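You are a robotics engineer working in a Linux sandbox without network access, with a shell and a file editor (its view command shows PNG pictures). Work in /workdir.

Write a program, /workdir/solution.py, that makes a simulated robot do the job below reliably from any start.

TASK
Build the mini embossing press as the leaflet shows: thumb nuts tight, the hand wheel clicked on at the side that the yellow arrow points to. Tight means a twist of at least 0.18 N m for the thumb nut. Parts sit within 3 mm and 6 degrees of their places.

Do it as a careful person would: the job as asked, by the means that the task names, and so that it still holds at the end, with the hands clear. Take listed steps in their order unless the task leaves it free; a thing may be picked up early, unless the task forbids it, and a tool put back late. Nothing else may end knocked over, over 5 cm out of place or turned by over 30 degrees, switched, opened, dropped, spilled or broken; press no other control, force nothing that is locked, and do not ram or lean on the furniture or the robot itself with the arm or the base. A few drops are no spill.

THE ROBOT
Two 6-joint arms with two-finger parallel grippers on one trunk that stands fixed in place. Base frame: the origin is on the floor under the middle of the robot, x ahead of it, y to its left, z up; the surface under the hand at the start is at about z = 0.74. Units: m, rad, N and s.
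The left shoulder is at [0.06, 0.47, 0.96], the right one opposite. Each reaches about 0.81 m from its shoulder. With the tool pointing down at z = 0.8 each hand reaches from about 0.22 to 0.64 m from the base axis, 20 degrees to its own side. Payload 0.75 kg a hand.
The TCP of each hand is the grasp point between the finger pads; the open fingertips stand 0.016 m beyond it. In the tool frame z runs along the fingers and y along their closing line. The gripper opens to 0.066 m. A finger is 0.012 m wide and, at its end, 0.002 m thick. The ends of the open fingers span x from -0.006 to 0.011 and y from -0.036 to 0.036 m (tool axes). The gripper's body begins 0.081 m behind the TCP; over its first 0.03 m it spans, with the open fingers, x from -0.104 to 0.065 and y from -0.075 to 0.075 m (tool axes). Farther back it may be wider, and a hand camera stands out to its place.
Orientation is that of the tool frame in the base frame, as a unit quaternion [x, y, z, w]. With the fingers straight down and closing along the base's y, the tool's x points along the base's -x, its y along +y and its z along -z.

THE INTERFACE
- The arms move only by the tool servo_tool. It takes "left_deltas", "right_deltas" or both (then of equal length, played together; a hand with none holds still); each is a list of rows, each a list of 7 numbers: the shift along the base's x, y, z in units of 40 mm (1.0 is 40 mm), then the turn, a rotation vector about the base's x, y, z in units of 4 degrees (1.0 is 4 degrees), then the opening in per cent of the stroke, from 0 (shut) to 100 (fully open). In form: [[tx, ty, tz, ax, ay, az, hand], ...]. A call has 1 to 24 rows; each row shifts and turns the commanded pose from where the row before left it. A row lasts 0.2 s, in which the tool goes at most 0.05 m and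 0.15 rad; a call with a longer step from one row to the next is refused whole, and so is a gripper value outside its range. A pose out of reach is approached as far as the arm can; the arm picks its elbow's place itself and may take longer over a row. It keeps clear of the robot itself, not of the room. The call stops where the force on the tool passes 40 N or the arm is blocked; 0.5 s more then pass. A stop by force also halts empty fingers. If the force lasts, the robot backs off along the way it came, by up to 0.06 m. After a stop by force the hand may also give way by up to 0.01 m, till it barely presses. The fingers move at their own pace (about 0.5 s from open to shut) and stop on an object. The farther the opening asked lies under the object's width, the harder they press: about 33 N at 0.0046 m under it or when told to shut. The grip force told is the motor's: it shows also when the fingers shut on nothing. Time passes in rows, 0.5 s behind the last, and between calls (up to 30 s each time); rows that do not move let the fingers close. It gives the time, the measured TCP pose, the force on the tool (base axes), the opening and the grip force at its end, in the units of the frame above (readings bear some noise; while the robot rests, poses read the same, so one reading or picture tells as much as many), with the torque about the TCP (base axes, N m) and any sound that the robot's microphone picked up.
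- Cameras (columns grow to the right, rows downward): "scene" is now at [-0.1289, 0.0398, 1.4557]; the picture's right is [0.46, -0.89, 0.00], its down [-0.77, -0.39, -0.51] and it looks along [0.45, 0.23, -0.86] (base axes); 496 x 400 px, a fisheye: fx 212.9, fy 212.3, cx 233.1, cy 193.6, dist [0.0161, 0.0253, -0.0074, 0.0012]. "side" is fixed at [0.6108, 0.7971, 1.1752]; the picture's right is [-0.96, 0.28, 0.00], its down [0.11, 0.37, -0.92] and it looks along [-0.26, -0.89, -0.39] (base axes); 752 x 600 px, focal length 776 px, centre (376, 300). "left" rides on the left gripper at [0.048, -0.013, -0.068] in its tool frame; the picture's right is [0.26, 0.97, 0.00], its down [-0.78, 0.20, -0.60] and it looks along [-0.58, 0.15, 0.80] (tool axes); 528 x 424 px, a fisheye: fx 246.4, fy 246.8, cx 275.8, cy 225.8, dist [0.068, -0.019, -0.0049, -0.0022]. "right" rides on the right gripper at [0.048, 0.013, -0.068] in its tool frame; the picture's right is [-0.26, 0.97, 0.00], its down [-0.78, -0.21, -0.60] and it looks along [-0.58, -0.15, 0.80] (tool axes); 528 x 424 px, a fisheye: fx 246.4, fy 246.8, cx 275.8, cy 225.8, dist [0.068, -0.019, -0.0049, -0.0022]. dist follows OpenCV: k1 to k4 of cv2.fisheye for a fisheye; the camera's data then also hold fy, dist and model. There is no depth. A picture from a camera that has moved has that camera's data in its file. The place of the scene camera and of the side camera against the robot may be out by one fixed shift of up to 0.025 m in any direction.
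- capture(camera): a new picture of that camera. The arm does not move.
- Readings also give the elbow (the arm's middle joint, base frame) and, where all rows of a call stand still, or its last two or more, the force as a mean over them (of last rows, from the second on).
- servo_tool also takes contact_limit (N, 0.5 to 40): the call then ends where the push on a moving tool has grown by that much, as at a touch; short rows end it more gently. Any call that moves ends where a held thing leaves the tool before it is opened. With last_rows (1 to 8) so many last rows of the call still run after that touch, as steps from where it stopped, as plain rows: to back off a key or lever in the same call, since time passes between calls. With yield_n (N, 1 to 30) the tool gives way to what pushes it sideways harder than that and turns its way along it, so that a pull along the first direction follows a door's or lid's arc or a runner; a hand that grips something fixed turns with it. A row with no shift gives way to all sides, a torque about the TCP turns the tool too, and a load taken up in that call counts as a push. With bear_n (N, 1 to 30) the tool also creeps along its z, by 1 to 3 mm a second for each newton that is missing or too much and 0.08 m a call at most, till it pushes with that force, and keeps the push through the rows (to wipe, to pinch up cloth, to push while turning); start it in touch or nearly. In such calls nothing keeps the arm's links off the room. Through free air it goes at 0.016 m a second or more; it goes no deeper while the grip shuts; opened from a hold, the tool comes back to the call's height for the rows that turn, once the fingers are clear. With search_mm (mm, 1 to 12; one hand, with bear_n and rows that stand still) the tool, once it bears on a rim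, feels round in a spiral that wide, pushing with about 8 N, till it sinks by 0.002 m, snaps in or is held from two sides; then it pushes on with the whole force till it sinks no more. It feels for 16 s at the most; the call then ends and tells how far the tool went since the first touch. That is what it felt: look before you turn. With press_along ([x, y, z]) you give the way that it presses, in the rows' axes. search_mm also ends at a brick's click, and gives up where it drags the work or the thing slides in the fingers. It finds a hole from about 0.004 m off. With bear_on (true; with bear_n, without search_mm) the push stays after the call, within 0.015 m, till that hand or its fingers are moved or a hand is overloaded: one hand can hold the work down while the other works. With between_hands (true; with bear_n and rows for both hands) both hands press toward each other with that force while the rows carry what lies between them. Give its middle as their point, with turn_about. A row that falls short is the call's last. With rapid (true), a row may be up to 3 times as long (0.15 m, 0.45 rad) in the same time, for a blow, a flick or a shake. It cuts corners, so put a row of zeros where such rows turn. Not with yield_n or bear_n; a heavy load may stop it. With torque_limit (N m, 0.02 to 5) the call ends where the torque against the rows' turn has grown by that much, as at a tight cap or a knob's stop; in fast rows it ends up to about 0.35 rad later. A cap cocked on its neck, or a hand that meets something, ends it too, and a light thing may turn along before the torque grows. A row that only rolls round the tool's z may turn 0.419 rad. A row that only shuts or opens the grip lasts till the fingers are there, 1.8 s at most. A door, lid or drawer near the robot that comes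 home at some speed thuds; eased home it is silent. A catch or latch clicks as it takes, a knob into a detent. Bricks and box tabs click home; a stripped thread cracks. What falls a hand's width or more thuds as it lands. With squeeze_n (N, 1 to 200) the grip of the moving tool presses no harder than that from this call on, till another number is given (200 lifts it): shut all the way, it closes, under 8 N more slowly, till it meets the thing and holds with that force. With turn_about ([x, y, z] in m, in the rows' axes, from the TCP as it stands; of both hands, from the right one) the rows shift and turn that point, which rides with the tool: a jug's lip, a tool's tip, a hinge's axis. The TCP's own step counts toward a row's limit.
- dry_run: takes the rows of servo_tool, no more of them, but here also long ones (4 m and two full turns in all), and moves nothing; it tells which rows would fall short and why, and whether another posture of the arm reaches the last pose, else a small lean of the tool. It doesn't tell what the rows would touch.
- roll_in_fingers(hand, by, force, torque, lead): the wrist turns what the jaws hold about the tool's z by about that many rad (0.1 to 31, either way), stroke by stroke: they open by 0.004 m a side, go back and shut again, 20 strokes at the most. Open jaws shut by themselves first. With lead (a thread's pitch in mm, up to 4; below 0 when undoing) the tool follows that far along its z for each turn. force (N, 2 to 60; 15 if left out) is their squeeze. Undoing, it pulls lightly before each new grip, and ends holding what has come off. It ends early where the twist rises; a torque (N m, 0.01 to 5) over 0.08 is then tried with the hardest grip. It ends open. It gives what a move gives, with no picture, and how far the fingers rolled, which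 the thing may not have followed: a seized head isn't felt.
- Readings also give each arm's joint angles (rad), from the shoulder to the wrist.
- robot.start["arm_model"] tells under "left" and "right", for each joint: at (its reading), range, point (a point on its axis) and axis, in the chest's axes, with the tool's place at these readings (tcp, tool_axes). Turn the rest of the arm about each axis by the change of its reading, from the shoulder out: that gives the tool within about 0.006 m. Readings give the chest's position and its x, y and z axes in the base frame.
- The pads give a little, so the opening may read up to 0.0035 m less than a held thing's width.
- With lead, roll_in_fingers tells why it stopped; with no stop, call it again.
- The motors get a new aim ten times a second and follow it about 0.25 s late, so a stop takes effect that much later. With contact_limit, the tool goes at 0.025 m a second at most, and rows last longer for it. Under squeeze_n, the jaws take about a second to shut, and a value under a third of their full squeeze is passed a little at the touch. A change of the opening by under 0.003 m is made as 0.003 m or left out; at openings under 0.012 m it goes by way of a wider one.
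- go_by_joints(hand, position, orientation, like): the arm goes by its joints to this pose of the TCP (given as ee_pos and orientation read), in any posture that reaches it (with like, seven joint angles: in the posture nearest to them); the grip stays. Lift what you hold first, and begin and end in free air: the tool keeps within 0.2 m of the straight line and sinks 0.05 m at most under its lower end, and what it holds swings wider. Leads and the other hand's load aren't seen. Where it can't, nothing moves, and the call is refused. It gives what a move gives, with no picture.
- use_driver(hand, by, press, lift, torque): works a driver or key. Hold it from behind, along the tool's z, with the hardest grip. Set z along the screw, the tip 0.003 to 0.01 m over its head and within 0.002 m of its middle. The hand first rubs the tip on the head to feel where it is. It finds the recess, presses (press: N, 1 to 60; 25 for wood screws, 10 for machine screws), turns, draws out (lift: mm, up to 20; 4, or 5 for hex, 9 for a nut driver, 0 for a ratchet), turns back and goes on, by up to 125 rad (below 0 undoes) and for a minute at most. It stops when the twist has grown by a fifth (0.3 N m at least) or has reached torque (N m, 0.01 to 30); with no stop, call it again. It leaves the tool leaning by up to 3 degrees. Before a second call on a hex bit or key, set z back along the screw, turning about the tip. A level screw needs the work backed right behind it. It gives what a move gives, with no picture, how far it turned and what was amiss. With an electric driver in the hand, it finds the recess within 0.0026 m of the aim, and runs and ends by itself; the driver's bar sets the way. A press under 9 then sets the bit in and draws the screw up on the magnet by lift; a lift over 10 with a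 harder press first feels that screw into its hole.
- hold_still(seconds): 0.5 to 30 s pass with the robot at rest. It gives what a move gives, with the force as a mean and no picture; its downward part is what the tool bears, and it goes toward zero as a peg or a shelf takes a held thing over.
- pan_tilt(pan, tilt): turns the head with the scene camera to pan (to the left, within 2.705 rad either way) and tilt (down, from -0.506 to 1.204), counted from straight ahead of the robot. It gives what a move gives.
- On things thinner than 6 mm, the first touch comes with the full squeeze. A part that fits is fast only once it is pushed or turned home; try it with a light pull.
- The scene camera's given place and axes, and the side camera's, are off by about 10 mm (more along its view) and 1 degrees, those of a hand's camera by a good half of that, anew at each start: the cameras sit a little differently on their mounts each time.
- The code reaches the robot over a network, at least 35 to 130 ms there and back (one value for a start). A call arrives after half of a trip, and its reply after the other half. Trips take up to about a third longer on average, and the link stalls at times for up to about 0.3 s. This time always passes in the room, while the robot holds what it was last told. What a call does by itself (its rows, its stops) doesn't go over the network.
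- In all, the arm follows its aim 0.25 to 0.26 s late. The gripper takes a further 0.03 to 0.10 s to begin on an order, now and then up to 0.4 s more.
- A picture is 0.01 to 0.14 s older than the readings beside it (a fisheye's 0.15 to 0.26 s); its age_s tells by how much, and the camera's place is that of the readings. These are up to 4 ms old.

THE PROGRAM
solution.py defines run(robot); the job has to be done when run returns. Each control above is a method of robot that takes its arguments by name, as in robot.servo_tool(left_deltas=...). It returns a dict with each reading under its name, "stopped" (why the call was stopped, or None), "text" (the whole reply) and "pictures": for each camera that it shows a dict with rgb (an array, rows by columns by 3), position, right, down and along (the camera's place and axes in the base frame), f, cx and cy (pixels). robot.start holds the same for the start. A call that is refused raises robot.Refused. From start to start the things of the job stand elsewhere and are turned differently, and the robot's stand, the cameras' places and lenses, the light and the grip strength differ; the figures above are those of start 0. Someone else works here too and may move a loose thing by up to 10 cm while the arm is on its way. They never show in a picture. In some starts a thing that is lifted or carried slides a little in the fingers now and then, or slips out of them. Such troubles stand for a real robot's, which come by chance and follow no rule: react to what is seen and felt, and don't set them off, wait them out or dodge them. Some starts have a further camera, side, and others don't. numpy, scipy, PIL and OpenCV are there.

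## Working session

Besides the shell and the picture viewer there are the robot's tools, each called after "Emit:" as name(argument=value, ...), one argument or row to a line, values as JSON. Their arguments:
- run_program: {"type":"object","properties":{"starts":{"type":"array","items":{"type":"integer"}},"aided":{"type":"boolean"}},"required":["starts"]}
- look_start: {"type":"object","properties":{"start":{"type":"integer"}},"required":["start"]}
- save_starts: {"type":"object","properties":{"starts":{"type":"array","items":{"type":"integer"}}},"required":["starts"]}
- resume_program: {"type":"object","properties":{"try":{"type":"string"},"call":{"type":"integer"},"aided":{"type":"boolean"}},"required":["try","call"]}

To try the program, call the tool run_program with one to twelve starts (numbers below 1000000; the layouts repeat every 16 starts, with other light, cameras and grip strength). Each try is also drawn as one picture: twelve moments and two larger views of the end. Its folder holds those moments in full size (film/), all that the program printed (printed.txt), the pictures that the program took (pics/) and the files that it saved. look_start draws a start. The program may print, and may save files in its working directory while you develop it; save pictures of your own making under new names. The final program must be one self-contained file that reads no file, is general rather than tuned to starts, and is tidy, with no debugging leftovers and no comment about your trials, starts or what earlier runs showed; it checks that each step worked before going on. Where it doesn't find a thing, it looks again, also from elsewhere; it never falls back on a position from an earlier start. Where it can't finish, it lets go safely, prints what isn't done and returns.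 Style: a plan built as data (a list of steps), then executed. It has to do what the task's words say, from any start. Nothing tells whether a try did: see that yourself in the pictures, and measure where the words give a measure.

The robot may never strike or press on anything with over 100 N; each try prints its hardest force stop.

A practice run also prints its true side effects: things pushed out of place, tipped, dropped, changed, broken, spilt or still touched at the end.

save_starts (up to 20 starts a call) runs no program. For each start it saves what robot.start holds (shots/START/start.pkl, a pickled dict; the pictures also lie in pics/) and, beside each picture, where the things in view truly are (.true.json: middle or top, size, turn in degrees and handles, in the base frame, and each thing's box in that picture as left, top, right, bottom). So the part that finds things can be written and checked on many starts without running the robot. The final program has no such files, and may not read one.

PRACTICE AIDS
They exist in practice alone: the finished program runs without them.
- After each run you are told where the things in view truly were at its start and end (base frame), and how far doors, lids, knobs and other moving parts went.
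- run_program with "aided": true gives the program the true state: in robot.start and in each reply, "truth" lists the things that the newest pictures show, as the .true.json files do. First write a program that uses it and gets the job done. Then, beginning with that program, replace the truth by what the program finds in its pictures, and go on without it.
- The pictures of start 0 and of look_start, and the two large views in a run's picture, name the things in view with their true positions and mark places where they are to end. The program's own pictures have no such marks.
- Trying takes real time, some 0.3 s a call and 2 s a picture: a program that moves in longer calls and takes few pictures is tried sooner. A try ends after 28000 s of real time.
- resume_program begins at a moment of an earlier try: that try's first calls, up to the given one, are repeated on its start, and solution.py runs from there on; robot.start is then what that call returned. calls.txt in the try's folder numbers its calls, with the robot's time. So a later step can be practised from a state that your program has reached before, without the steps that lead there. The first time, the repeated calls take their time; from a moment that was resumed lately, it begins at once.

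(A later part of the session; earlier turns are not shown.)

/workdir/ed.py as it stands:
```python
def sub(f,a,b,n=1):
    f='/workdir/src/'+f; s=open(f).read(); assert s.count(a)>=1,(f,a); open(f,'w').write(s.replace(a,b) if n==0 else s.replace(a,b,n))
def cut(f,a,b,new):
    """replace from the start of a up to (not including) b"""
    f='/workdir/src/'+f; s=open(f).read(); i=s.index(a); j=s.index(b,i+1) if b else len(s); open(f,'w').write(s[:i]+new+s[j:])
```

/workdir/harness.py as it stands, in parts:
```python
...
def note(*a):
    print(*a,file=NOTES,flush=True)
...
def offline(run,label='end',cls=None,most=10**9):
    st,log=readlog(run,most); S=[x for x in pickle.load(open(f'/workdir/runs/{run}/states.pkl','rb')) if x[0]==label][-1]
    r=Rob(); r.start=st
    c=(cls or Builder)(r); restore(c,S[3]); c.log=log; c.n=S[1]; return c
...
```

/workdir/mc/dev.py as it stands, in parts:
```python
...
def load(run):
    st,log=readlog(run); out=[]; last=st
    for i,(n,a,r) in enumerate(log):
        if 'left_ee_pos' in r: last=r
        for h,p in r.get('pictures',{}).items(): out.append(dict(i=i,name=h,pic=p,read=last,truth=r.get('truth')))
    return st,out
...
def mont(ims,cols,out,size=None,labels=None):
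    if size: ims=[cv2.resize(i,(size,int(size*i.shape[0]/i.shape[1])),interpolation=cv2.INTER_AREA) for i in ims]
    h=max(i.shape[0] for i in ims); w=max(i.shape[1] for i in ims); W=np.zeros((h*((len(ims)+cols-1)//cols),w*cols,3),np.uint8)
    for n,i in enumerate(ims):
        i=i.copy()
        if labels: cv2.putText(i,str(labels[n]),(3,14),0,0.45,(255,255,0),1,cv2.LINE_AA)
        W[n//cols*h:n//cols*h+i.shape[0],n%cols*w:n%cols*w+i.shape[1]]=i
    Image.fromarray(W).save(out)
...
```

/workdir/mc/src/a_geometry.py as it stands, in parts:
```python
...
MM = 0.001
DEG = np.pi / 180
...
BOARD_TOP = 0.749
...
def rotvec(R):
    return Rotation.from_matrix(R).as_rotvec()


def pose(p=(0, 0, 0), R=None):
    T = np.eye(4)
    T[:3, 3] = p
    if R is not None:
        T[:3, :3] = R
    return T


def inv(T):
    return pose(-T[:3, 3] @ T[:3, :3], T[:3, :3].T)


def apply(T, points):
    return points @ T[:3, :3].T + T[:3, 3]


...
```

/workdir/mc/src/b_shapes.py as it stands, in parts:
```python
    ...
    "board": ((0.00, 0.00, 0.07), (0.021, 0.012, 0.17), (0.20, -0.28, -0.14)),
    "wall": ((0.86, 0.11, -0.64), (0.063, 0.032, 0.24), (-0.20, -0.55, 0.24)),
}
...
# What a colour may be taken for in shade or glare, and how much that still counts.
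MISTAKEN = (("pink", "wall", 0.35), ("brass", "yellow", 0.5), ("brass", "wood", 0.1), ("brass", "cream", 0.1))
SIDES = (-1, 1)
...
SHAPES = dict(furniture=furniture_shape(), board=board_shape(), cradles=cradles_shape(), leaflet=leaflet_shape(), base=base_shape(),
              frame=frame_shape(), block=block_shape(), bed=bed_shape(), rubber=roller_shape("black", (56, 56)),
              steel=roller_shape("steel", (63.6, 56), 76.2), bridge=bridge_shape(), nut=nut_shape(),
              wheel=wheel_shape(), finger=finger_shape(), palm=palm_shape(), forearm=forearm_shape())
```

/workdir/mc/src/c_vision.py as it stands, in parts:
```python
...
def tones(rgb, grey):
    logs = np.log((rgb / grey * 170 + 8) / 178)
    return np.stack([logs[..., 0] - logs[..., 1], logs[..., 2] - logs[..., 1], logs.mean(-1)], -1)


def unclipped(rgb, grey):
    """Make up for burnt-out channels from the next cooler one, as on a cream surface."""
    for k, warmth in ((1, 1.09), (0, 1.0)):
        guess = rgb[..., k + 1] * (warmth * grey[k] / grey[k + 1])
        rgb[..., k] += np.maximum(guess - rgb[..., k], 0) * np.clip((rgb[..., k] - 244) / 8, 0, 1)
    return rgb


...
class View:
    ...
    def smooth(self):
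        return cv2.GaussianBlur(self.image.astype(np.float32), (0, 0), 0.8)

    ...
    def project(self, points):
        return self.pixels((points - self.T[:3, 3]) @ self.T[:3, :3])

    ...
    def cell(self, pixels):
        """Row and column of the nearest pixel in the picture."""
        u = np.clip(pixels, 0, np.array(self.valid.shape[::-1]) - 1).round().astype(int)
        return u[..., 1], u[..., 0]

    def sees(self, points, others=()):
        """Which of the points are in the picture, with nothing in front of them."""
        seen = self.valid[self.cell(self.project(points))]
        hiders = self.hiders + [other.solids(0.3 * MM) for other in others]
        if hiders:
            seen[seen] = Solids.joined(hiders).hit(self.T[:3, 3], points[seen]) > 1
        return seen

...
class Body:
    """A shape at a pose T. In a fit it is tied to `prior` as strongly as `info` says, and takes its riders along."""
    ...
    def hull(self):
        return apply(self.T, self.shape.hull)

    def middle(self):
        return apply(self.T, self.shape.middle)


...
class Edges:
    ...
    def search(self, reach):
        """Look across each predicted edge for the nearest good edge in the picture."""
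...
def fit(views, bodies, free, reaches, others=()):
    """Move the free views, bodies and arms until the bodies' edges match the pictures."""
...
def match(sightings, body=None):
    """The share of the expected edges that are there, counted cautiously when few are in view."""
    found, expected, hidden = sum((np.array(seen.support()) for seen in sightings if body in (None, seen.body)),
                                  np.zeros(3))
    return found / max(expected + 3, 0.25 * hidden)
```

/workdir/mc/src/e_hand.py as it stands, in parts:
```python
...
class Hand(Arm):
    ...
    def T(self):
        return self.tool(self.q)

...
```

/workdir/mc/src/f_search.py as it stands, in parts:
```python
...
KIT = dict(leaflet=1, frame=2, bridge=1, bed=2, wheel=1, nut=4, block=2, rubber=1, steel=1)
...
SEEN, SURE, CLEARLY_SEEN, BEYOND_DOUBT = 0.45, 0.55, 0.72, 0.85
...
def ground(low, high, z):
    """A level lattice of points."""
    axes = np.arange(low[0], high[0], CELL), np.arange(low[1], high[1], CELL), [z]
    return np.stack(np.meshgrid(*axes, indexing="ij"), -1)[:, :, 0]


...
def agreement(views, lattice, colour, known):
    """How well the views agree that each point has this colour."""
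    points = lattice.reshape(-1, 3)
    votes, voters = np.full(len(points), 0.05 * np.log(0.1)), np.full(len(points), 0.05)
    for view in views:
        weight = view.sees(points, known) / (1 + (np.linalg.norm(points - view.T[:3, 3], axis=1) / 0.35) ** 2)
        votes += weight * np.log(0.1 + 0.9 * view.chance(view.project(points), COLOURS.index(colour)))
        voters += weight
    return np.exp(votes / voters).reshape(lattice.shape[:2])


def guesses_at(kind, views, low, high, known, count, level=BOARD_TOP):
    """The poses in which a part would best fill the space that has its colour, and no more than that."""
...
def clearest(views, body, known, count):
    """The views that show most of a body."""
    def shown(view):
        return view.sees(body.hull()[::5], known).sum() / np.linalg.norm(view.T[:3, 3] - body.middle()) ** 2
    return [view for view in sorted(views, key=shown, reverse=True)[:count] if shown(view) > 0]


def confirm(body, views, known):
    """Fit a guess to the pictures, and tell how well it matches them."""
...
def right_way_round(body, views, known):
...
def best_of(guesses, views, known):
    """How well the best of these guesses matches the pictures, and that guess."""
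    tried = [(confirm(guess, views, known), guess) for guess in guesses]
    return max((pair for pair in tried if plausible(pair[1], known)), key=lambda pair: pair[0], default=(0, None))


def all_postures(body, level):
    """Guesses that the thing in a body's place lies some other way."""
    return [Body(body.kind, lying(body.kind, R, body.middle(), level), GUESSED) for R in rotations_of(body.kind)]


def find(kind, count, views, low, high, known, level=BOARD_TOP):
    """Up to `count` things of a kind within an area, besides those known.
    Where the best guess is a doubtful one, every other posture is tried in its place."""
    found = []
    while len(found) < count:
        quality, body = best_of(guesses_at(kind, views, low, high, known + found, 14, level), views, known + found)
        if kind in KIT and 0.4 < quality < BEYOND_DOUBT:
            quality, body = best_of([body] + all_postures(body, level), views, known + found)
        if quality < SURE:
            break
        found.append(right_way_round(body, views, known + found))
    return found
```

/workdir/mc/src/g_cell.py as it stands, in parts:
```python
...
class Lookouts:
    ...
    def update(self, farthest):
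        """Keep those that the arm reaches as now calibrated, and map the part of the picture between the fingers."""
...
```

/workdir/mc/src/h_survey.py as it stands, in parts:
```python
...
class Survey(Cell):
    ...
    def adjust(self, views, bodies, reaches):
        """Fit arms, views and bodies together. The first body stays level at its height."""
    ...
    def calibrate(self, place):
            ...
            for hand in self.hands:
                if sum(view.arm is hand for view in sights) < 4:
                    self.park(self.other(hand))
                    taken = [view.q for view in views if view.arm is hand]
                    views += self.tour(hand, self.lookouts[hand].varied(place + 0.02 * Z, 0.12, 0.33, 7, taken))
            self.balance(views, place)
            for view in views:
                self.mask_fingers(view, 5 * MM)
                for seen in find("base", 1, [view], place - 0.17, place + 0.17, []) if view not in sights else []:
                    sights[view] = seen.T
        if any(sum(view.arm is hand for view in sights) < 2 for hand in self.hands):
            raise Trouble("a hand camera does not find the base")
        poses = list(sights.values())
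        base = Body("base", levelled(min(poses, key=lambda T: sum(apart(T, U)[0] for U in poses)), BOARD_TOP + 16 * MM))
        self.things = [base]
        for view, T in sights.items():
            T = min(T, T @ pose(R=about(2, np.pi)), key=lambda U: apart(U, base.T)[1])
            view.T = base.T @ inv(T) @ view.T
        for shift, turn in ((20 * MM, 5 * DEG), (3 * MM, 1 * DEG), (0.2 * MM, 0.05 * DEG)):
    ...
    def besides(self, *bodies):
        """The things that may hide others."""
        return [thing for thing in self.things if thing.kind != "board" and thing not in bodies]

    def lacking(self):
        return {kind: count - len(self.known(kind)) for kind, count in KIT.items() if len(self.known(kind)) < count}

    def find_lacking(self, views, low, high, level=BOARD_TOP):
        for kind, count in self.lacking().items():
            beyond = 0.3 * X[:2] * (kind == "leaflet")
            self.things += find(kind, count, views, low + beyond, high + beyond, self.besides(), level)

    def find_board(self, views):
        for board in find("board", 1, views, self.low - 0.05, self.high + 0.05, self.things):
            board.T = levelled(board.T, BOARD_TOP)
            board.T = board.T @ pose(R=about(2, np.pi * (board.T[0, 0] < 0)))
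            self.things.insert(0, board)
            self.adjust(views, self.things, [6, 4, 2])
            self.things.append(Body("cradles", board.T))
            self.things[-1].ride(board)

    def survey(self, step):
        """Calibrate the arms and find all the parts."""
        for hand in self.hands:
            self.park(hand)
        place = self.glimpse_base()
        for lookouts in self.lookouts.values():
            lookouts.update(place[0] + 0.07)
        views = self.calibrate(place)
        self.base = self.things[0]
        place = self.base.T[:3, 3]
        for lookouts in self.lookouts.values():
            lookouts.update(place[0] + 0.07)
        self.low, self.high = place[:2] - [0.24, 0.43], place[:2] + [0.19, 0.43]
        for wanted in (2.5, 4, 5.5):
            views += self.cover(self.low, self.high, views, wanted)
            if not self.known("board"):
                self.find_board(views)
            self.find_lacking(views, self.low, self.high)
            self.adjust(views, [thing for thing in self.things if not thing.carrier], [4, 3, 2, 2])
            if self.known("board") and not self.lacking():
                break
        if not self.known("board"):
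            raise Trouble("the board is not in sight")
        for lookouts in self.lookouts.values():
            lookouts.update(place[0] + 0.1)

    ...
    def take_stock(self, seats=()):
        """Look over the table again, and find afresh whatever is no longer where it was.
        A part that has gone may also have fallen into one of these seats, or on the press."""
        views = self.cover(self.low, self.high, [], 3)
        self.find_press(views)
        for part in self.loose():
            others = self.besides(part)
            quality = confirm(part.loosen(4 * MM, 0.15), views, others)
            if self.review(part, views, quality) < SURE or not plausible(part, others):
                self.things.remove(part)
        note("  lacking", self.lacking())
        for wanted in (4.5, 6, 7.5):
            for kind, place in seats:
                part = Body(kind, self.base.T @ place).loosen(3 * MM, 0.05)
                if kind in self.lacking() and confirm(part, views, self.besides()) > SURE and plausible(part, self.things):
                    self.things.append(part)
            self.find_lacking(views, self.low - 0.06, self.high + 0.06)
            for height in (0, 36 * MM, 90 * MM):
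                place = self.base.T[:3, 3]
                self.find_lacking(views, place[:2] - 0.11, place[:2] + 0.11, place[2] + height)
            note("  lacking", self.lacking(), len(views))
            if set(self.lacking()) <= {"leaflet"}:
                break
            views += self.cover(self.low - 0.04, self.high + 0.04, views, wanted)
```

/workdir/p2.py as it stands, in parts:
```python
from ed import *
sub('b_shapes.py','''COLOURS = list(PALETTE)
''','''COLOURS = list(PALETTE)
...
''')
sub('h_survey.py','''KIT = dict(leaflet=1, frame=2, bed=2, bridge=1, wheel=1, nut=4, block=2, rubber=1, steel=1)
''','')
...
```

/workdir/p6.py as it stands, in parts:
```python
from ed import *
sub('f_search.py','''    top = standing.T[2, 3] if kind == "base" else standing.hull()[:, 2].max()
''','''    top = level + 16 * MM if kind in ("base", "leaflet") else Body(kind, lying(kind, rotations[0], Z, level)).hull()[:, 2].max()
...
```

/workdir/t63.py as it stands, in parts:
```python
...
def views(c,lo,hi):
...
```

```bash
cd /workdir; export OMP_NUM_THREADS=1; grep MARK runs/025_start88/notes.txt | head -30; grep -h "MARK 1 " runs/025_*/notes.txt; grep -h "MARK end" runs/025_*/notes.txt; grep MARK runs/025_start87/notes.txt | head -3
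cat > t89.py <<'E'
# t89.py run kind : agreement map of the survey's pictures
from t63 import *
run,kind=sys.argv[1:3]
n=[s for s in pickle.load(open(f'runs/{run}/states.pkl','rb')) if s[0]==1][0][1]
c=offline(run,1,None,n); V=views(c,0,n); print(len(V))
known=[b for b in c.besides() if b.kind!=kind]
ims=[]
for h in (.2,.5,.8):
    L=ground(c.low-.06,c.high+.06,BOARD_TOP+h*.034); a=agreement(V,L,SHAPES[kind].colour,known)
    ims.append(cv2.cvtColor(cv2.resize((a[::-1,::-1]*255).astype(np.uint8),None,fx=3,fy=3,interpolation=0),cv2.COLOR_GRAY2RGB))
mont(ims,2,'v/a.png')
E
time python t89.py 025_start88 steel
```

```text
MARK 1 79 210.5 cpu 74 02:06 300
MARK 2 104 277.5 cpu 77 02:08 312
MARK 3 139 334.0 cpu 79 02:10 312
MARK 4 179 408.1 cpu 82 02:13 312
MARK 5 214 479.2 cpu 94 02:15 312
MARK 6 242 527.0 cpu 98 02:17 312
MARK 7 274 590.1 cpu 103 02:19 312
MARK 8 311 655.7 cpu 106 02:20 312
MARK 9 369 769.1 cpu 115 02:24 313
MARK end 784 1711.9 cpu 255 02:45 407
MARK 1 50 116.9 cpu 59 02:04 252
MARK 1 48 112.3 cpu 55 02:04 262
MARK 1 51 122.0 cpu 54 02:03 275
MARK 1 50 118.4 cpu 50 02:02 257
MARK 1 48 117.8 cpu 49 02:02 243
MARK 1 85 230.5 cpu 77 02:07 315
MARK 1 79 210.5 cpu 74 02:06 300
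MARK 1 63 169.4 cpu 56 02:04 269
MARK 1 82 232.1 cpu 74 02:06 304
MARK 1 50 124.5 cpu 53 02:03 258
MARK 1 48 120.7 cpu 60 02:04 232
MARK 1 46 114.6 cpu 43 02:02 241
MARK end 985 2121.4 cpu 177 03:10 279
MARK end 924 2022.0 cpu 164 03:11 349
MARK end 926 2020.5 cpu 185 03:08 317
MARK end 824 1853.2 cpu 138 03:04 270
MARK end 856 1928.6 cpu 139 03:04 277
MARK end 674 1499.5 cpu 232 02:41 360
MARK end 784 1711.9 cpu 255 02:45 407
MARK end 939 2110.3 cpu 168 03:11 278
MARK end 896 2115.6 cpu 156 03:10 334
MARK end 849 1907.0 cpu 133 03:03 271
MARK end 932 2143.9 cpu 170 03:10 283
MARK end 872 1963.1 cpu 126 03:08 255
MARK 1 85 230.5 cpu 77 02:07 315
MARK 2 144 358.6 cpu 86 02:12 345
MARK 3 180 428.7 cpu 88 02:15 345
33
real	0m7.431s
user	0m7.026s
sys	0m0.392s
```

View /workdir/v/a.png

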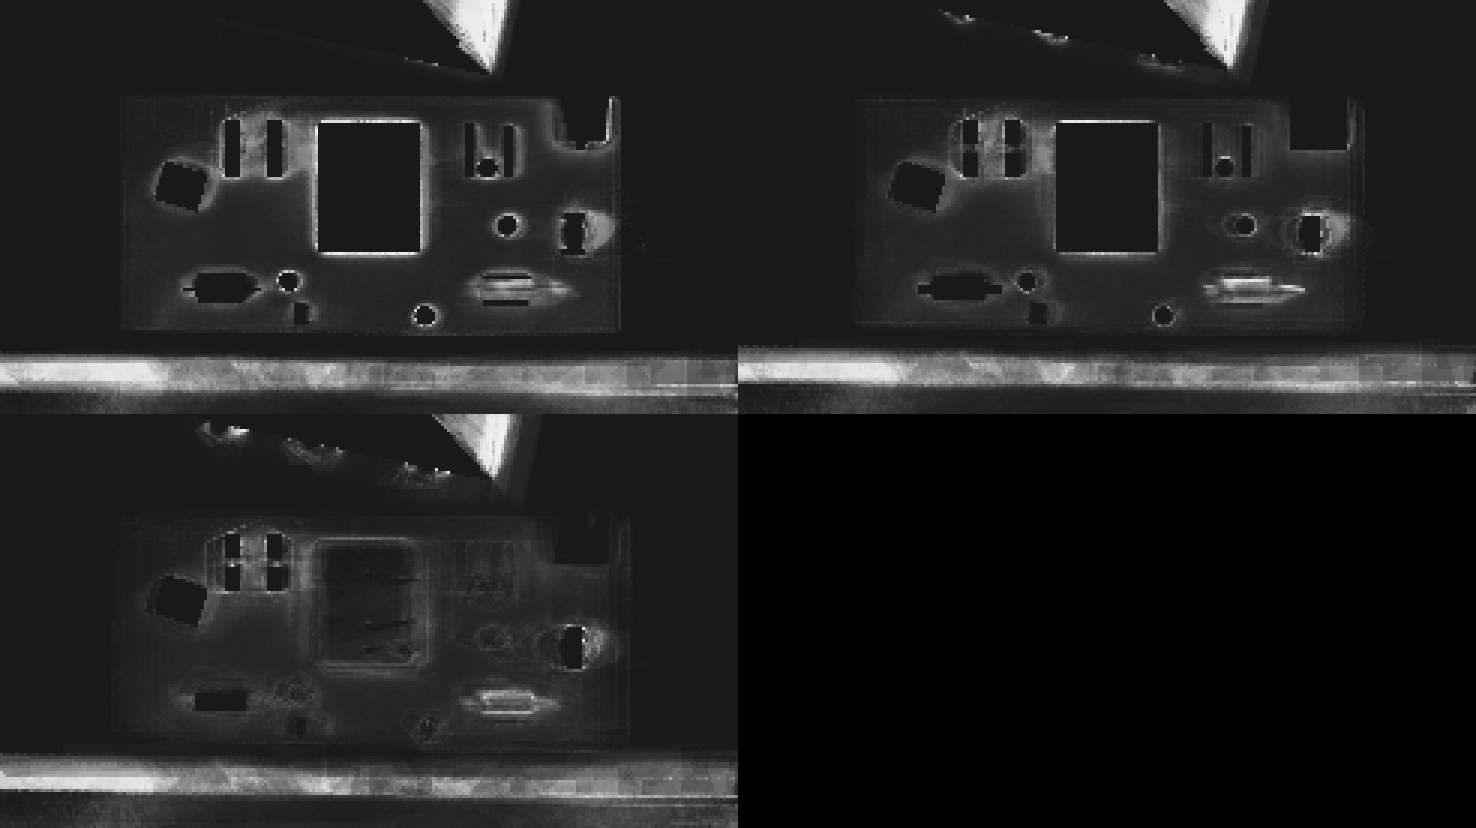

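```bash
cd /workdir; export OMP_NUM_THREADS=1; python t89.py 025_start87 bed
```

```text
35
```

View /workdir/v/a.png

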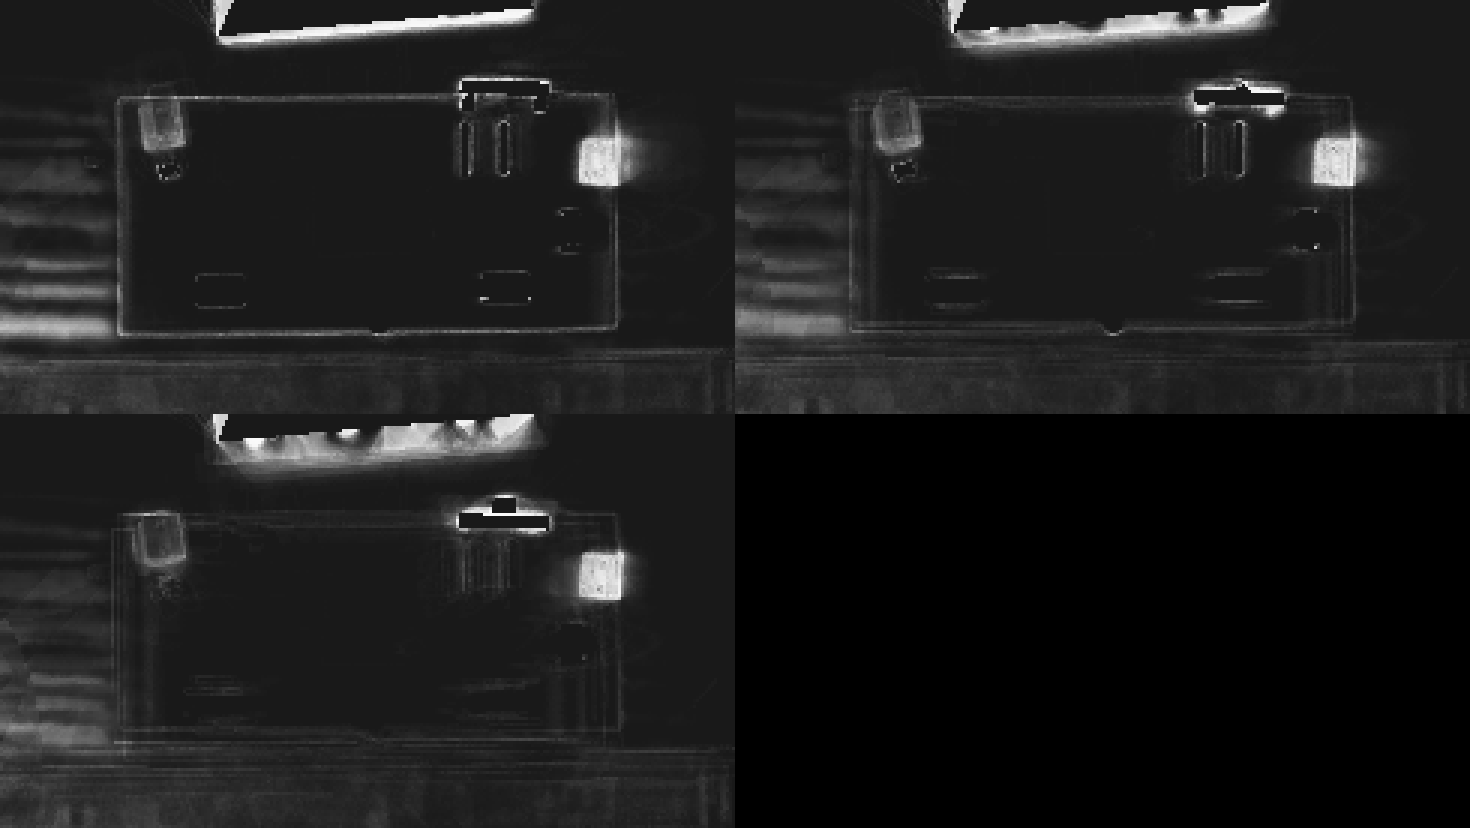

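```bash
cd /workdir; export OMP_NUM_THREADS=1; cat > t90.py <<'E'
# tones of cream parts and of the board in all surveys
from t63 import *
rng=np.random.default_rng(0); out={}
for run in sys.argv[1:]:
    n=[s for s in pickle.load(open(f'runs/{run}/states.pkl','rb')) if s[0]==1][0][1]
    c=offline(run,1,None,n); V=views(c,0,n)
    if run=='025_start87':
        b=max(((confirm(g,V,c.besides()),g) for g in all_postures(Body('bed',pose([.572,.30,.75])),BOARD_TOP)[:9]),key=lambda p:p[0])[1]; c.things.append(b)
    board=c.known('board')[0]; R={'bed':[],'board':[],'wood':[]}
    for v in V:
        sm=v.smooth(); T=tones(unclipped(sm.copy(),v.arm.grey),v.arm.grey.astype(np.float32))
        def add(k,pts,others,limit=.45):
            pts=pts[v.sees(pts,others)&(np.linalg.norm(pts-v.T[:3,3],axis=1)<limit)]; at=v.cell(v.project(pts)); R[k].append(np.c_[T[at],sm[at]])
        for b in c.known('bed'):
            p=rng.uniform(-1,1,(150,3)); ax=rng.integers(0,3,150); s=rng.choice([-1,1],150); q=p*[22,19,12]; q[np.arange(150),ax]=s*np.array([30,27,19])[ax]; q[:,2]+=17.8
            add('bed',apply(b.T,q*MM),c.besides())
        add('board',apply(board.T,np.c_[rng.uniform(-.15,.15,300),rng.uniform(-.32,.32,300),np.zeros(300)]),c.besides())
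        add('wood',apply(board.T,np.c_[rng.uniform(-.15,.2,100),rng.choice([-1,1],100)*rng.uniform(.345,.45,100),np.zeros(100)-.009]),c.besides())
    out[run]={k:np.concatenate(x) for k,x in R.items()}
pickle.dump(out,open(f'v/tones_{sys.argv[1]}.pkl','wb'))
E
(python t90.py $(ls runs | grep -E '^02[13]_') &  python t90.py $(ls runs | grep -E '^02[45]_'); wait) 2>&1 | tail -5
cat > t91.py <<'E'
from dev import *
D={}
for f in glob.glob('v/tones_0*.pkl'): D.update(pickle.load(open(f,'rb')))
ims=[]
for (a,b,ra,rb) in ((0,1,(-.25,.35),(-.45,.12)),(2,1,(-.6,.7),(-.45,.12)),(2,0,(-.6,.7),(-.25,.35))):
    im=np.zeros((500,500,3))
    for ch,k in enumerate(('bed','board','wood')):
        x=np.concatenate([d[k] for d in D.values()]); H=np.histogram2d(x[:,b],x[:,a],125,[rb,ra])[0]
        im[...,ch]=cv2.resize(np.log1p(H/len(x)*3e4)/np.log(600),(500,500),interpolation=0)[::-1]
    im=(np.clip(im,0,1)*255).astype(np.uint8)
    for t in np.arange(-.6,.7,.1):
        u=int((t-ra[0])/(ra[1]-ra[0])*500); w=500-int((t-rb[0])/(rb[1]-rb[0])*500)
        cv2.putText(im,f'{t:.1f}',(u-8,495),0,.35,(255,255,255)); cv2.putText(im,f'{t:.1f}',(0,w+3),0,.35,(255,255,255))
    ims.append(im)
mont(ims,3,'v/a.png')
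for r,d in sorted(D.items()):
    print(r[4:],*[f"{k} {np.percentile(d[k][:,3],[50,99]).round()} {((d[k][:,0]<-.045)&(d[k][:,1]>-.04)&(d[k][:,2]>.15)).mean():.3f}" for k in ('bed','board')]) if ((d['bed'][:,0]<-.045)&(d['bed'][:,1]>-.04)).mean()>.02 else 0
E
python t91.py
```

```text
Traceback (most recent call last):
  File "/workdir/t90.py", line 5, in <module>
    n=[s for s in pickle.load(open(f'runs/{run}/states.pkl','rb')) if s[0]==1][0][1]
                              ~~~~^^^^^^^^^^^^^^^^^^^^^^^^^^^^^^^
FileNotFoundError: [Errno 2] No such file or directory: 'runs/021_start32/states.pkl'
start65 bed [216. 255.] 0.038 board [203. 255.] 0.000
start68 bed [211. 255.] 0.127 board [200. 251.] 0.001
start70 bed [210. 254.] 0.023 board [193. 244.] 0.001
start71 bed [208. 255.] 0.044 board [201. 255.] 0.001
start72 bed [206. 255.] 0.047 board [220. 255.] 0.000
start73 bed [180. 255.] 0.048 board [183. 251.] 0.000
start75 bed [181. 247.] 0.043 board [179. 219.] 0.000
start76 bed [222. 255.] 0.030 board [208. 255.] 0.000
start77 bed [199. 255.] 0.029 board [200. 244.] 0.000
start79 bed [179. 255.] 0.044 board [174. 236.] 0.000
start81 bed [174. 242.] 0.058 board [161. 209.] 0.000
start82 bed [204. 255.] 0.021 board [197. 234.] 0.000
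start87 bed [195. 254.] 0.145 board [191. 244.] 0.006
start89 bed [168. 253.] 0.084 board [174. 230.] 0.000
start90 bed [218. 255.] 0.022 board [186. 254.] 0.000
start92 bed [200. 255.] 0.132 board [192. 247.] 0.011
```

View /workdir/v/a.png

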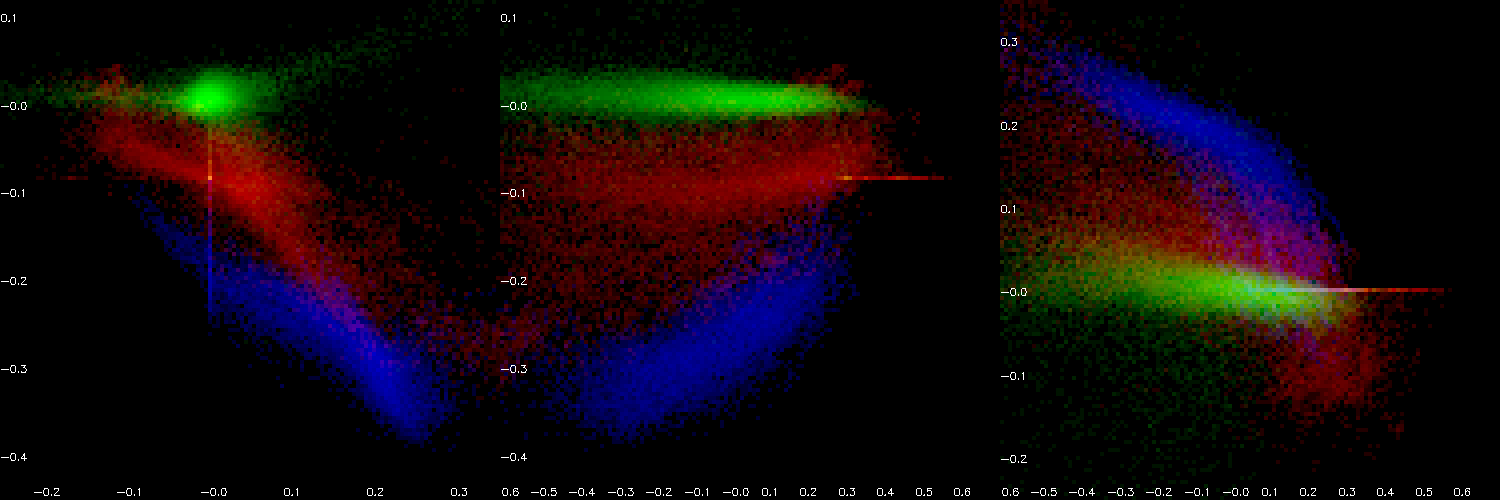

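```bash
cd /workdir; export OMP_NUM_THREADS=1; cat > t92.py <<'E'
from t63 import *
for run in sys.argv[1:]:
    n=[s for s in pickle.load(open(f'runs/{run}/states.pkl','rb')) if s[0]==1][0][1]
    c=offline(run,1,None,n); V=views(c,0,n); board=c.known('board')[0]; out=[]
    for y in (-.3,0,.3):
        L=apply(board.T,ground([-.32,y-.04],[-.16,y+.04],-.009)); a=agreement(V,L,'wood',c.besides()).mean(1)
        out.append(int(-320+4*np.argmax(a>.5)))
    lf=c.known('leaflet')
    print(run,out,(board.T[:2,3]*1e3).round(),round(rotvec(board.T[:3,:3])[2]/DEG,1),(c.base.T[:2,3]*1e3).round(),[(apply(inv(board.T),l.T[:3,3])[:2]*1e3).round() for l in lf],flush=True)
E
(python t92.py $(ls runs | grep -E '^024_') &  python t92.py $(ls runs | grep -E '^025_'); wait) 2>&1 | sort
```

```text
024_start64 [-196, -196, -196] [452.  30.] 0.1 [488.  30.] [array([237., -97.])]
024_start65 [-196, -196, -196] [457.  80.] -0.0 [492.  79.] [array([241., -64.])]
024_start68 [-196, -196, -196] [449.  33.] 0.3 [484.  33.] [array([265.,  29.])]
024_start69 [-196, -196, -196] [504.  84.] 0.5 [539.  84.] [array([222., -19.])]
024_start70 [-196, -196, -196] [451.  31.] 0.2 [486.  31.] [array([255.,  -4.])]
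024_start71 [-196, -196, -196] [450.  37.] 0.7 [485.  38.] [array([250., -16.])]
024_start72 [-196, -196, -196] [398. -72.] -0.4 [433. -72.] [array([223.,  47.])]
024_start73 [-200, -196, -196] [450.  27.] -0.4 [485.  26.] [array([269.,  -6.])]
024_start75 [-196, -196, -196] [ 402. -119.] 0.2 [ 438. -120.] [array([223., -88.])]
024_start76 [-196, -196, -196] [449.  32.] -0.0 [484.  32.] [array([255., -29.])]
024_start77 [-196, -200, -200] [450. -73.] 0.1 [485. -73.] [array([261.,  27.])]
024_start79 [-196, -200, -196] [ 447. -122.] -0.3 [ 482. -122.] [array([259., 106.])]
025_start81 [-196, -196, -196] [456.  80.] 0.0 [491.  80.] [array([241., -65.])]
025_start82 [-196, -196, -196] [499. -71.] 0.1 [534. -71.] [array([267., -15.])]
025_start83 [-196, -196, -196] [449. -72.] -0.2 [484. -72.] [array([258.,   6.])]
025_start84 [-196, -200, -200] [447.  33.] 0.3 [482.  33.] [array([265.,  29.])]
025_start86 [-196, -196, -196] [451.  32.] 0.2 [486.  32.] [array([255.,  -4.])]
025_start87 [-196, -200, -196] [451.  37.] 0.7 [486.  37.] [array([250., -16.])]
025_start88 [-196, -196, -196] [397. -72.] -0.4 [432. -73.] [array([222.,  47.])]
025_start89 [-196, -196, -196] [450.  28.] -0.3 [485.  27.] [array([270.,  -6.])]
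025_start90 [-196, -196, -196] [392.  34.] 0.3 [428.  34.] [array([246., -61.])]
025_start91 [-196, -196, -196] [ 403. -118.] 0.1 [ 438. -118.] [array([222., -88.])]
025_start92 [-196, -196, -196] [448.  33.] -0.1 [484.  32.] [array([254., -29.])]
025_start94 [-200, -200, -200] [452.  79.] -0.1 [487.  79.] [array([248., -97.])]
```

```bash
cd /workdir; export OMP_NUM_THREADS=1; cp -r src src_025; cat > e7.py <<'E'
from ed import *
sub('b_shapes.py','''    "wall": ((0.86''','''    "glare": ((-0.10, -0.01, 0.25), (0.030, 0.030, 0.10), (0.00, 0.00, 0.00)),
    "wall": ((0.86''')
sub('b_shapes.py','''("brass", "cream", 0.1))''','''("brass", "cream", 0.1),
            ("cream", "glare", 1.0), ("steel", "glare", 0.5))''')
sub('f_search.py','''    """How well the views agree that each point has this colour."""''','''    """How well the views agree that each point has this colour. Close to the leaflet they cannot tell."""''')
sub('f_search.py','''        voters += weight
''','''        voters += weight
    for leaflet in (thing for thing in known if thing.kind == "leaflet"):
        depth, across, _ = apply(inv(leaflet.T), points).T
        votes[(depth > -25 * MM) & (np.abs(across) < 0.25)] = -np.inf
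''')
cut('f_search.py','def find(kind',None,'''def search(kind, views, areas, known):
    """The best match for a kind of thing, if there is a good one. The areas, each given by two corners and
    a level, are searched in turn. Where the best guess is a doubtful one, every other posture is tried in its place."""
    best, least = None, SURE
    for low, high, level in areas:
        quality, body = best_of(guesses_at(kind, views, low, high, known, 14, level), views, known)
        if kind in KIT and 0.4 < quality < BEYOND_DOUBT:
            quality, body = best_of([body] + all_postures(body, level), views, known)
        if quality > least:
            best, least = body, quality + 0.05
        if quality > CLEARLY_SEEN:
            break
    return best


def find(kind, count, views, areas, known):
    """Up to `count` things of a kind, besides those known."""
    found = []
    for _ in range(count):
        body = search(kind, views, areas, known + found)
        if body is None:
            break
        found.append(right_way_round(body, views, known + found))
    return found
''')
sub('h_survey.py','''                for seen in find("base", 1, [view], place - 0.17, place + 0.17, []) if view not in sights else []:
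                    sights[view] = seen.T
''','''                if view not in sights:
                    for seen in find("base", 1, [view], [(place - 0.17, place + 0.17, BOARD_TOP)], []):
                        sights[view] = seen.T
''')
cut('h_survey.py','    def find_lacking','            board.T = levelled','''    def find_lacking(self, views, further=()):
        """Search the board, the table round it and any further areas for the things that are not known."""
        corners = self.known("board")[0].hull()[:, :2]
        areas = [(corners.min(0) - 0.015, corners.max(0) + 0.015, BOARD_TOP),
                 (self.low - [0, 0.06], self.high + 0.06, BOARD_TOP), *further]
        beyond = [(self.low + [0.3, 0], self.high + [0.3, 0], BOARD_TOP)]
        for kind, count in self.lacking().items():
            self.things += find(kind, count, views, beyond if kind == "leaflet" else areas, self.besides())

    def find_board(self, views):
        for board in find("board", 1, views, [(self.low - 0.05, self.high + 0.05, BOARD_TOP)], self.things):
''')
cut('h_survey.py','''            self.find_lacking(views, self.low, self.high)''','''        if not self.known("board"):
            raise''','''            if self.known("board"):
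                self.find_lacking(views)
                self.adjust(views, [thing for thing in self.things if not thing.carrier], [4, 3, 2, 2])
            if not self.lacking():
                break
''')
cut('h_survey.py','''            self.find_lacking(views, self.low - 0.06''','''            note("  lacking", self.lacking(), len(views))''','''            middle, top = self.base.T[:2, 3], self.base.T[2, 3]
            self.find_lacking(views, [(middle - 0.11, middle + 0.11, top + height * MM) for height in (0, 36, 90)])
''')
E
python e7.py; grep -n "find(" src/*.py; cat > t64.py <<'E'
# regression: find all parts again in the survey's pictures
from t63 import *
import dev
for run in sys.argv[1:]:
    n=[s for s in pickle.load(open(f'runs/{run}/states.pkl','rb')) if s[0]==1][0][1]
    c=offline(run,1,None,n); V=views(c,0,n); old=c.things; c.things=[t for t in old if t.kind in('board','base','cradles')]; out=[]
    t0=time.process_time(); c.find_lacking(V); t0=time.process_time()-t0
    for f in c.things[3:]:
        d=min([np.linalg.norm(o.middle()-f.middle()) for o in old if o.kind==f.kind]+[9])
        q=match(fit(clearest(V,f,c.besides(f),4),[f],[f],(2,),c.besides(f)))
        out.append(f'{f.kind[:3]} {q:.2f}'+(f' OFF{d*1e3:.0f}@{np.round(f.middle()*1e3)}' if d>.003 else ''))
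    print(run[4:],round(t0),c.lacking() or '','|'.join(out),flush=True)
E
(python t64.py $(ls runs | grep -E '^024_') &  python t64.py $(ls runs | grep -E '^025_'); wait) 2>&1 | sort
```

```text
src/f_search.py:150:def find(kind, count, views, areas, known):
src/h_survey.py:57:                    for seen in find("base", 1, [view], [(place - 0.17, place + 0.17, BOARD_TOP)], []):
src/h_survey.py:123:            self.things += find(kind, count, views, beyond if kind == "leaflet" else areas, self.besides())
src/h_survey.py:126:        for board in find("board", 1, views, [(self.low - 0.05, self.high + 0.05, BOARD_TOP)], self.things):
start64 20  lea 0.91|fra 0.97|fra 0.93|bri 0.89|bed 0.96|bed 0.91|whe 0.91|nut 0.94|nut 0.93|nut 0.93|nut 0.91|blo 0.91|blo 0.80|rub 0.91|ste 0.80
start65 22  lea 0.90|fra 0.91|fra 0.86|bri 0.91|bed 0.96|bed 0.90|whe 0.93|nut 0.95|nut 0.95|nut 0.95|nut 0.94|blo 0.78|blo 0.77|rub 0.88|ste 0.84
start68 24  lea 0.69 OFF19@[799.  79. 865.]|fra 0.94|fra 0.89|bri 0.90|bed 0.92|bed 0.84|whe 0.91|nut 0.93|nut 0.93|nut 0.92|nut 0.91|blo 0.83|blo 0.85|rub 0.86|ste 0.77
start69 26  lea 0.95|fra 0.88|fra 0.86|bri 0.88|bed 0.94|bed 0.93|whe 0.91|nut 0.95|nut 0.94|nut 0.94|nut 0.93|blo 0.70|blo 0.63|rub 0.83|ste 0.86
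start70 25  lea 0.92|fra 0.95|fra 0.90|bri 0.91|bed 0.93|bed 0.96|whe 0.91|nut 0.94|nut 0.95|nut 0.94|nut 0.90|blo 0.71|blo 0.81|rub 0.85|ste 0.83
start71 23  lea 0.95|fra 0.96|fra 0.96|bri 0.82|bed 0.92|bed 0.88|whe 0.92|nut 0.95|nut 0.94|nut 0.92|nut 0.87|blo 0.83|blo 0.79|rub 0.85|ste 0.85
start72 25  lea 0.89|fra 0.91|fra 0.87|bri 0.92|bed 0.92|bed 0.98|whe 0.94|nut 0.93|nut 0.93|nut 0.92|nut 0.90|blo 0.74|blo 0.74|rub 0.87|ste 0.80
start73 23  lea 0.98|fra 0.94|fra 0.92|bri 0.92|bed 0.88|bed 0.95|whe 0.91|nut 0.95|nut 0.93|nut 0.94|nut 0.93|blo 0.75|blo 0.74|rub 0.85|ste 0.81
start75 24  lea 0.92|fra 0.95|fra 0.89|bri 0.88|bed 0.96|bed 0.84|whe 0.92|nut 0.94|nut 0.94|nut 0.94|nut 0.92|blo 0.76|blo 0.75|rub 0.82|ste 0.82
start76 25  lea 0.89|fra 0.96|fra 0.97|bri 0.92|bed 0.92|bed 0.93|whe 0.93|nut 0.95|nut 0.94|nut 0.94|nut 0.93|blo 0.84|blo 0.63|rub 0.91|ste 0.90
start77 21  lea 0.87|fra 0.96|fra 0.96|bri 0.89|bed 0.89|bed 0.97|whe 0.92|nut 0.93|nut 0.94|nut 0.93|nut 0.93|blo 0.84|blo 0.76|rub 0.89|ste 0.85
start79 25  lea 0.87|fra 0.95|fra 0.91|bri 0.87|bed 0.92|bed 0.92|whe 0.88|nut 0.95|nut 0.94|nut 0.93|nut 0.91|blo 0.80|blo 0.69|rub 0.86|ste 0.81
start81 22  lea 0.82|fra 0.95|fra 0.88|bri 0.93|bed 0.89|bed 0.86|whe 0.93|nut 0.94|nut 0.94|nut 0.94|nut 0.92|blo 0.81|blo 0.74|rub 0.84|ste 0.83
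start82 19  lea 0.95|fra 0.97|fra 0.97|bri 0.94|bed 0.95|bed 0.91|whe 0.92|nut 0.95|nut 0.94|nut 0.94|nut 0.94|blo 0.90|blo 0.80|rub 0.91|ste 0.85
start83 22  lea 0.91|fra 0.96|fra 0.94|bri 0.89|bed 0.92|bed 0.92|whe 0.90|nut 0.95|nut 0.95|nut 0.94|nut 0.93|blo 0.81|blo 0.84|rub 0.89|ste 0.85
start84 22  lea 0.98|fra 0.94|fra 0.94|bri 0.88|bed 0.96|bed 0.91|whe 0.94|nut 0.95|nut 0.94|nut 0.93|nut 0.92|blo 0.84|blo 0.81|rub 0.90|ste 0.85
start86 22  lea 0.95|fra 0.94|fra 0.96|bri 0.94|bed 0.96|bed 0.93|whe 0.92|nut 0.95|nut 0.94|nut 0.93|nut 0.94|blo 0.86|blo 0.76|rub 0.89|ste 0.80 OFF5@[ 351. -164.  765.]
start87 39  lea 0.83|fra 0.93|fra 0.91|bri 0.76|bed 0.92 OFF587@[569. 308. 768.]|bed 0.88|whe 0.91 OFF8@[ 429. -233.  776.]|nut 0.94|nut 0.94|nut 0.93|nut 0.92|blo 0.72|blo 0.64|rub 0.79|ste 0.76
start88 39  lea 0.97|fra 0.96|fra 0.92|bri 0.89|bed 0.95|bed 0.88|whe 0.92|nut 0.95|nut 0.94|nut 0.93|nut 0.83|blo 0.86|blo 0.70|rub 0.90|ste 0.78 OFF9000@[ 295. -267.  765.]
start89 25  lea 0.95|fra 0.93|fra 0.97|bri 0.91|bed 0.97|bed 0.96|whe 0.93|nut 0.95|nut 0.95|nut 0.94|nut 0.94|blo 0.78|blo 0.73|rub 0.89|ste 0.83
start90 28  lea 0.96|fra 0.97|fra 0.88|bri 0.93|bed 0.94|bed 0.92|whe 0.92|nut 0.94|nut 0.93|nut 0.92|nut 0.92|blo 0.87|blo 0.76|rub 0.90|ste 0.79
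start91 20  lea 0.96|fra 0.96|fra 0.96|bri 0.89|bed 0.94|bed 0.89|whe 0.92|nut 0.94|nut 0.94|nut 0.94|nut 0.93|blo 0.83|blo 0.76|rub 0.88|ste 0.85
start92 26  lea 0.91|fra 0.95|fra 0.91|bri 0.90|bed 0.84|bed 0.97|whe 0.90|nut 0.95|nut 0.95|nut 0.92|nut 0.92|blo 0.76|blo 0.63|rub 0.90|ste 0.83
start94 20  lea 0.98|fra 0.95|fra 0.93|bri 0.95|bed 0.96|bed 0.94|whe 0.95|nut 0.95|nut 0.95|nut 0.95|nut 0.95|blo 0.88|blo 0.87|rub 0.89|ste 0.87
```

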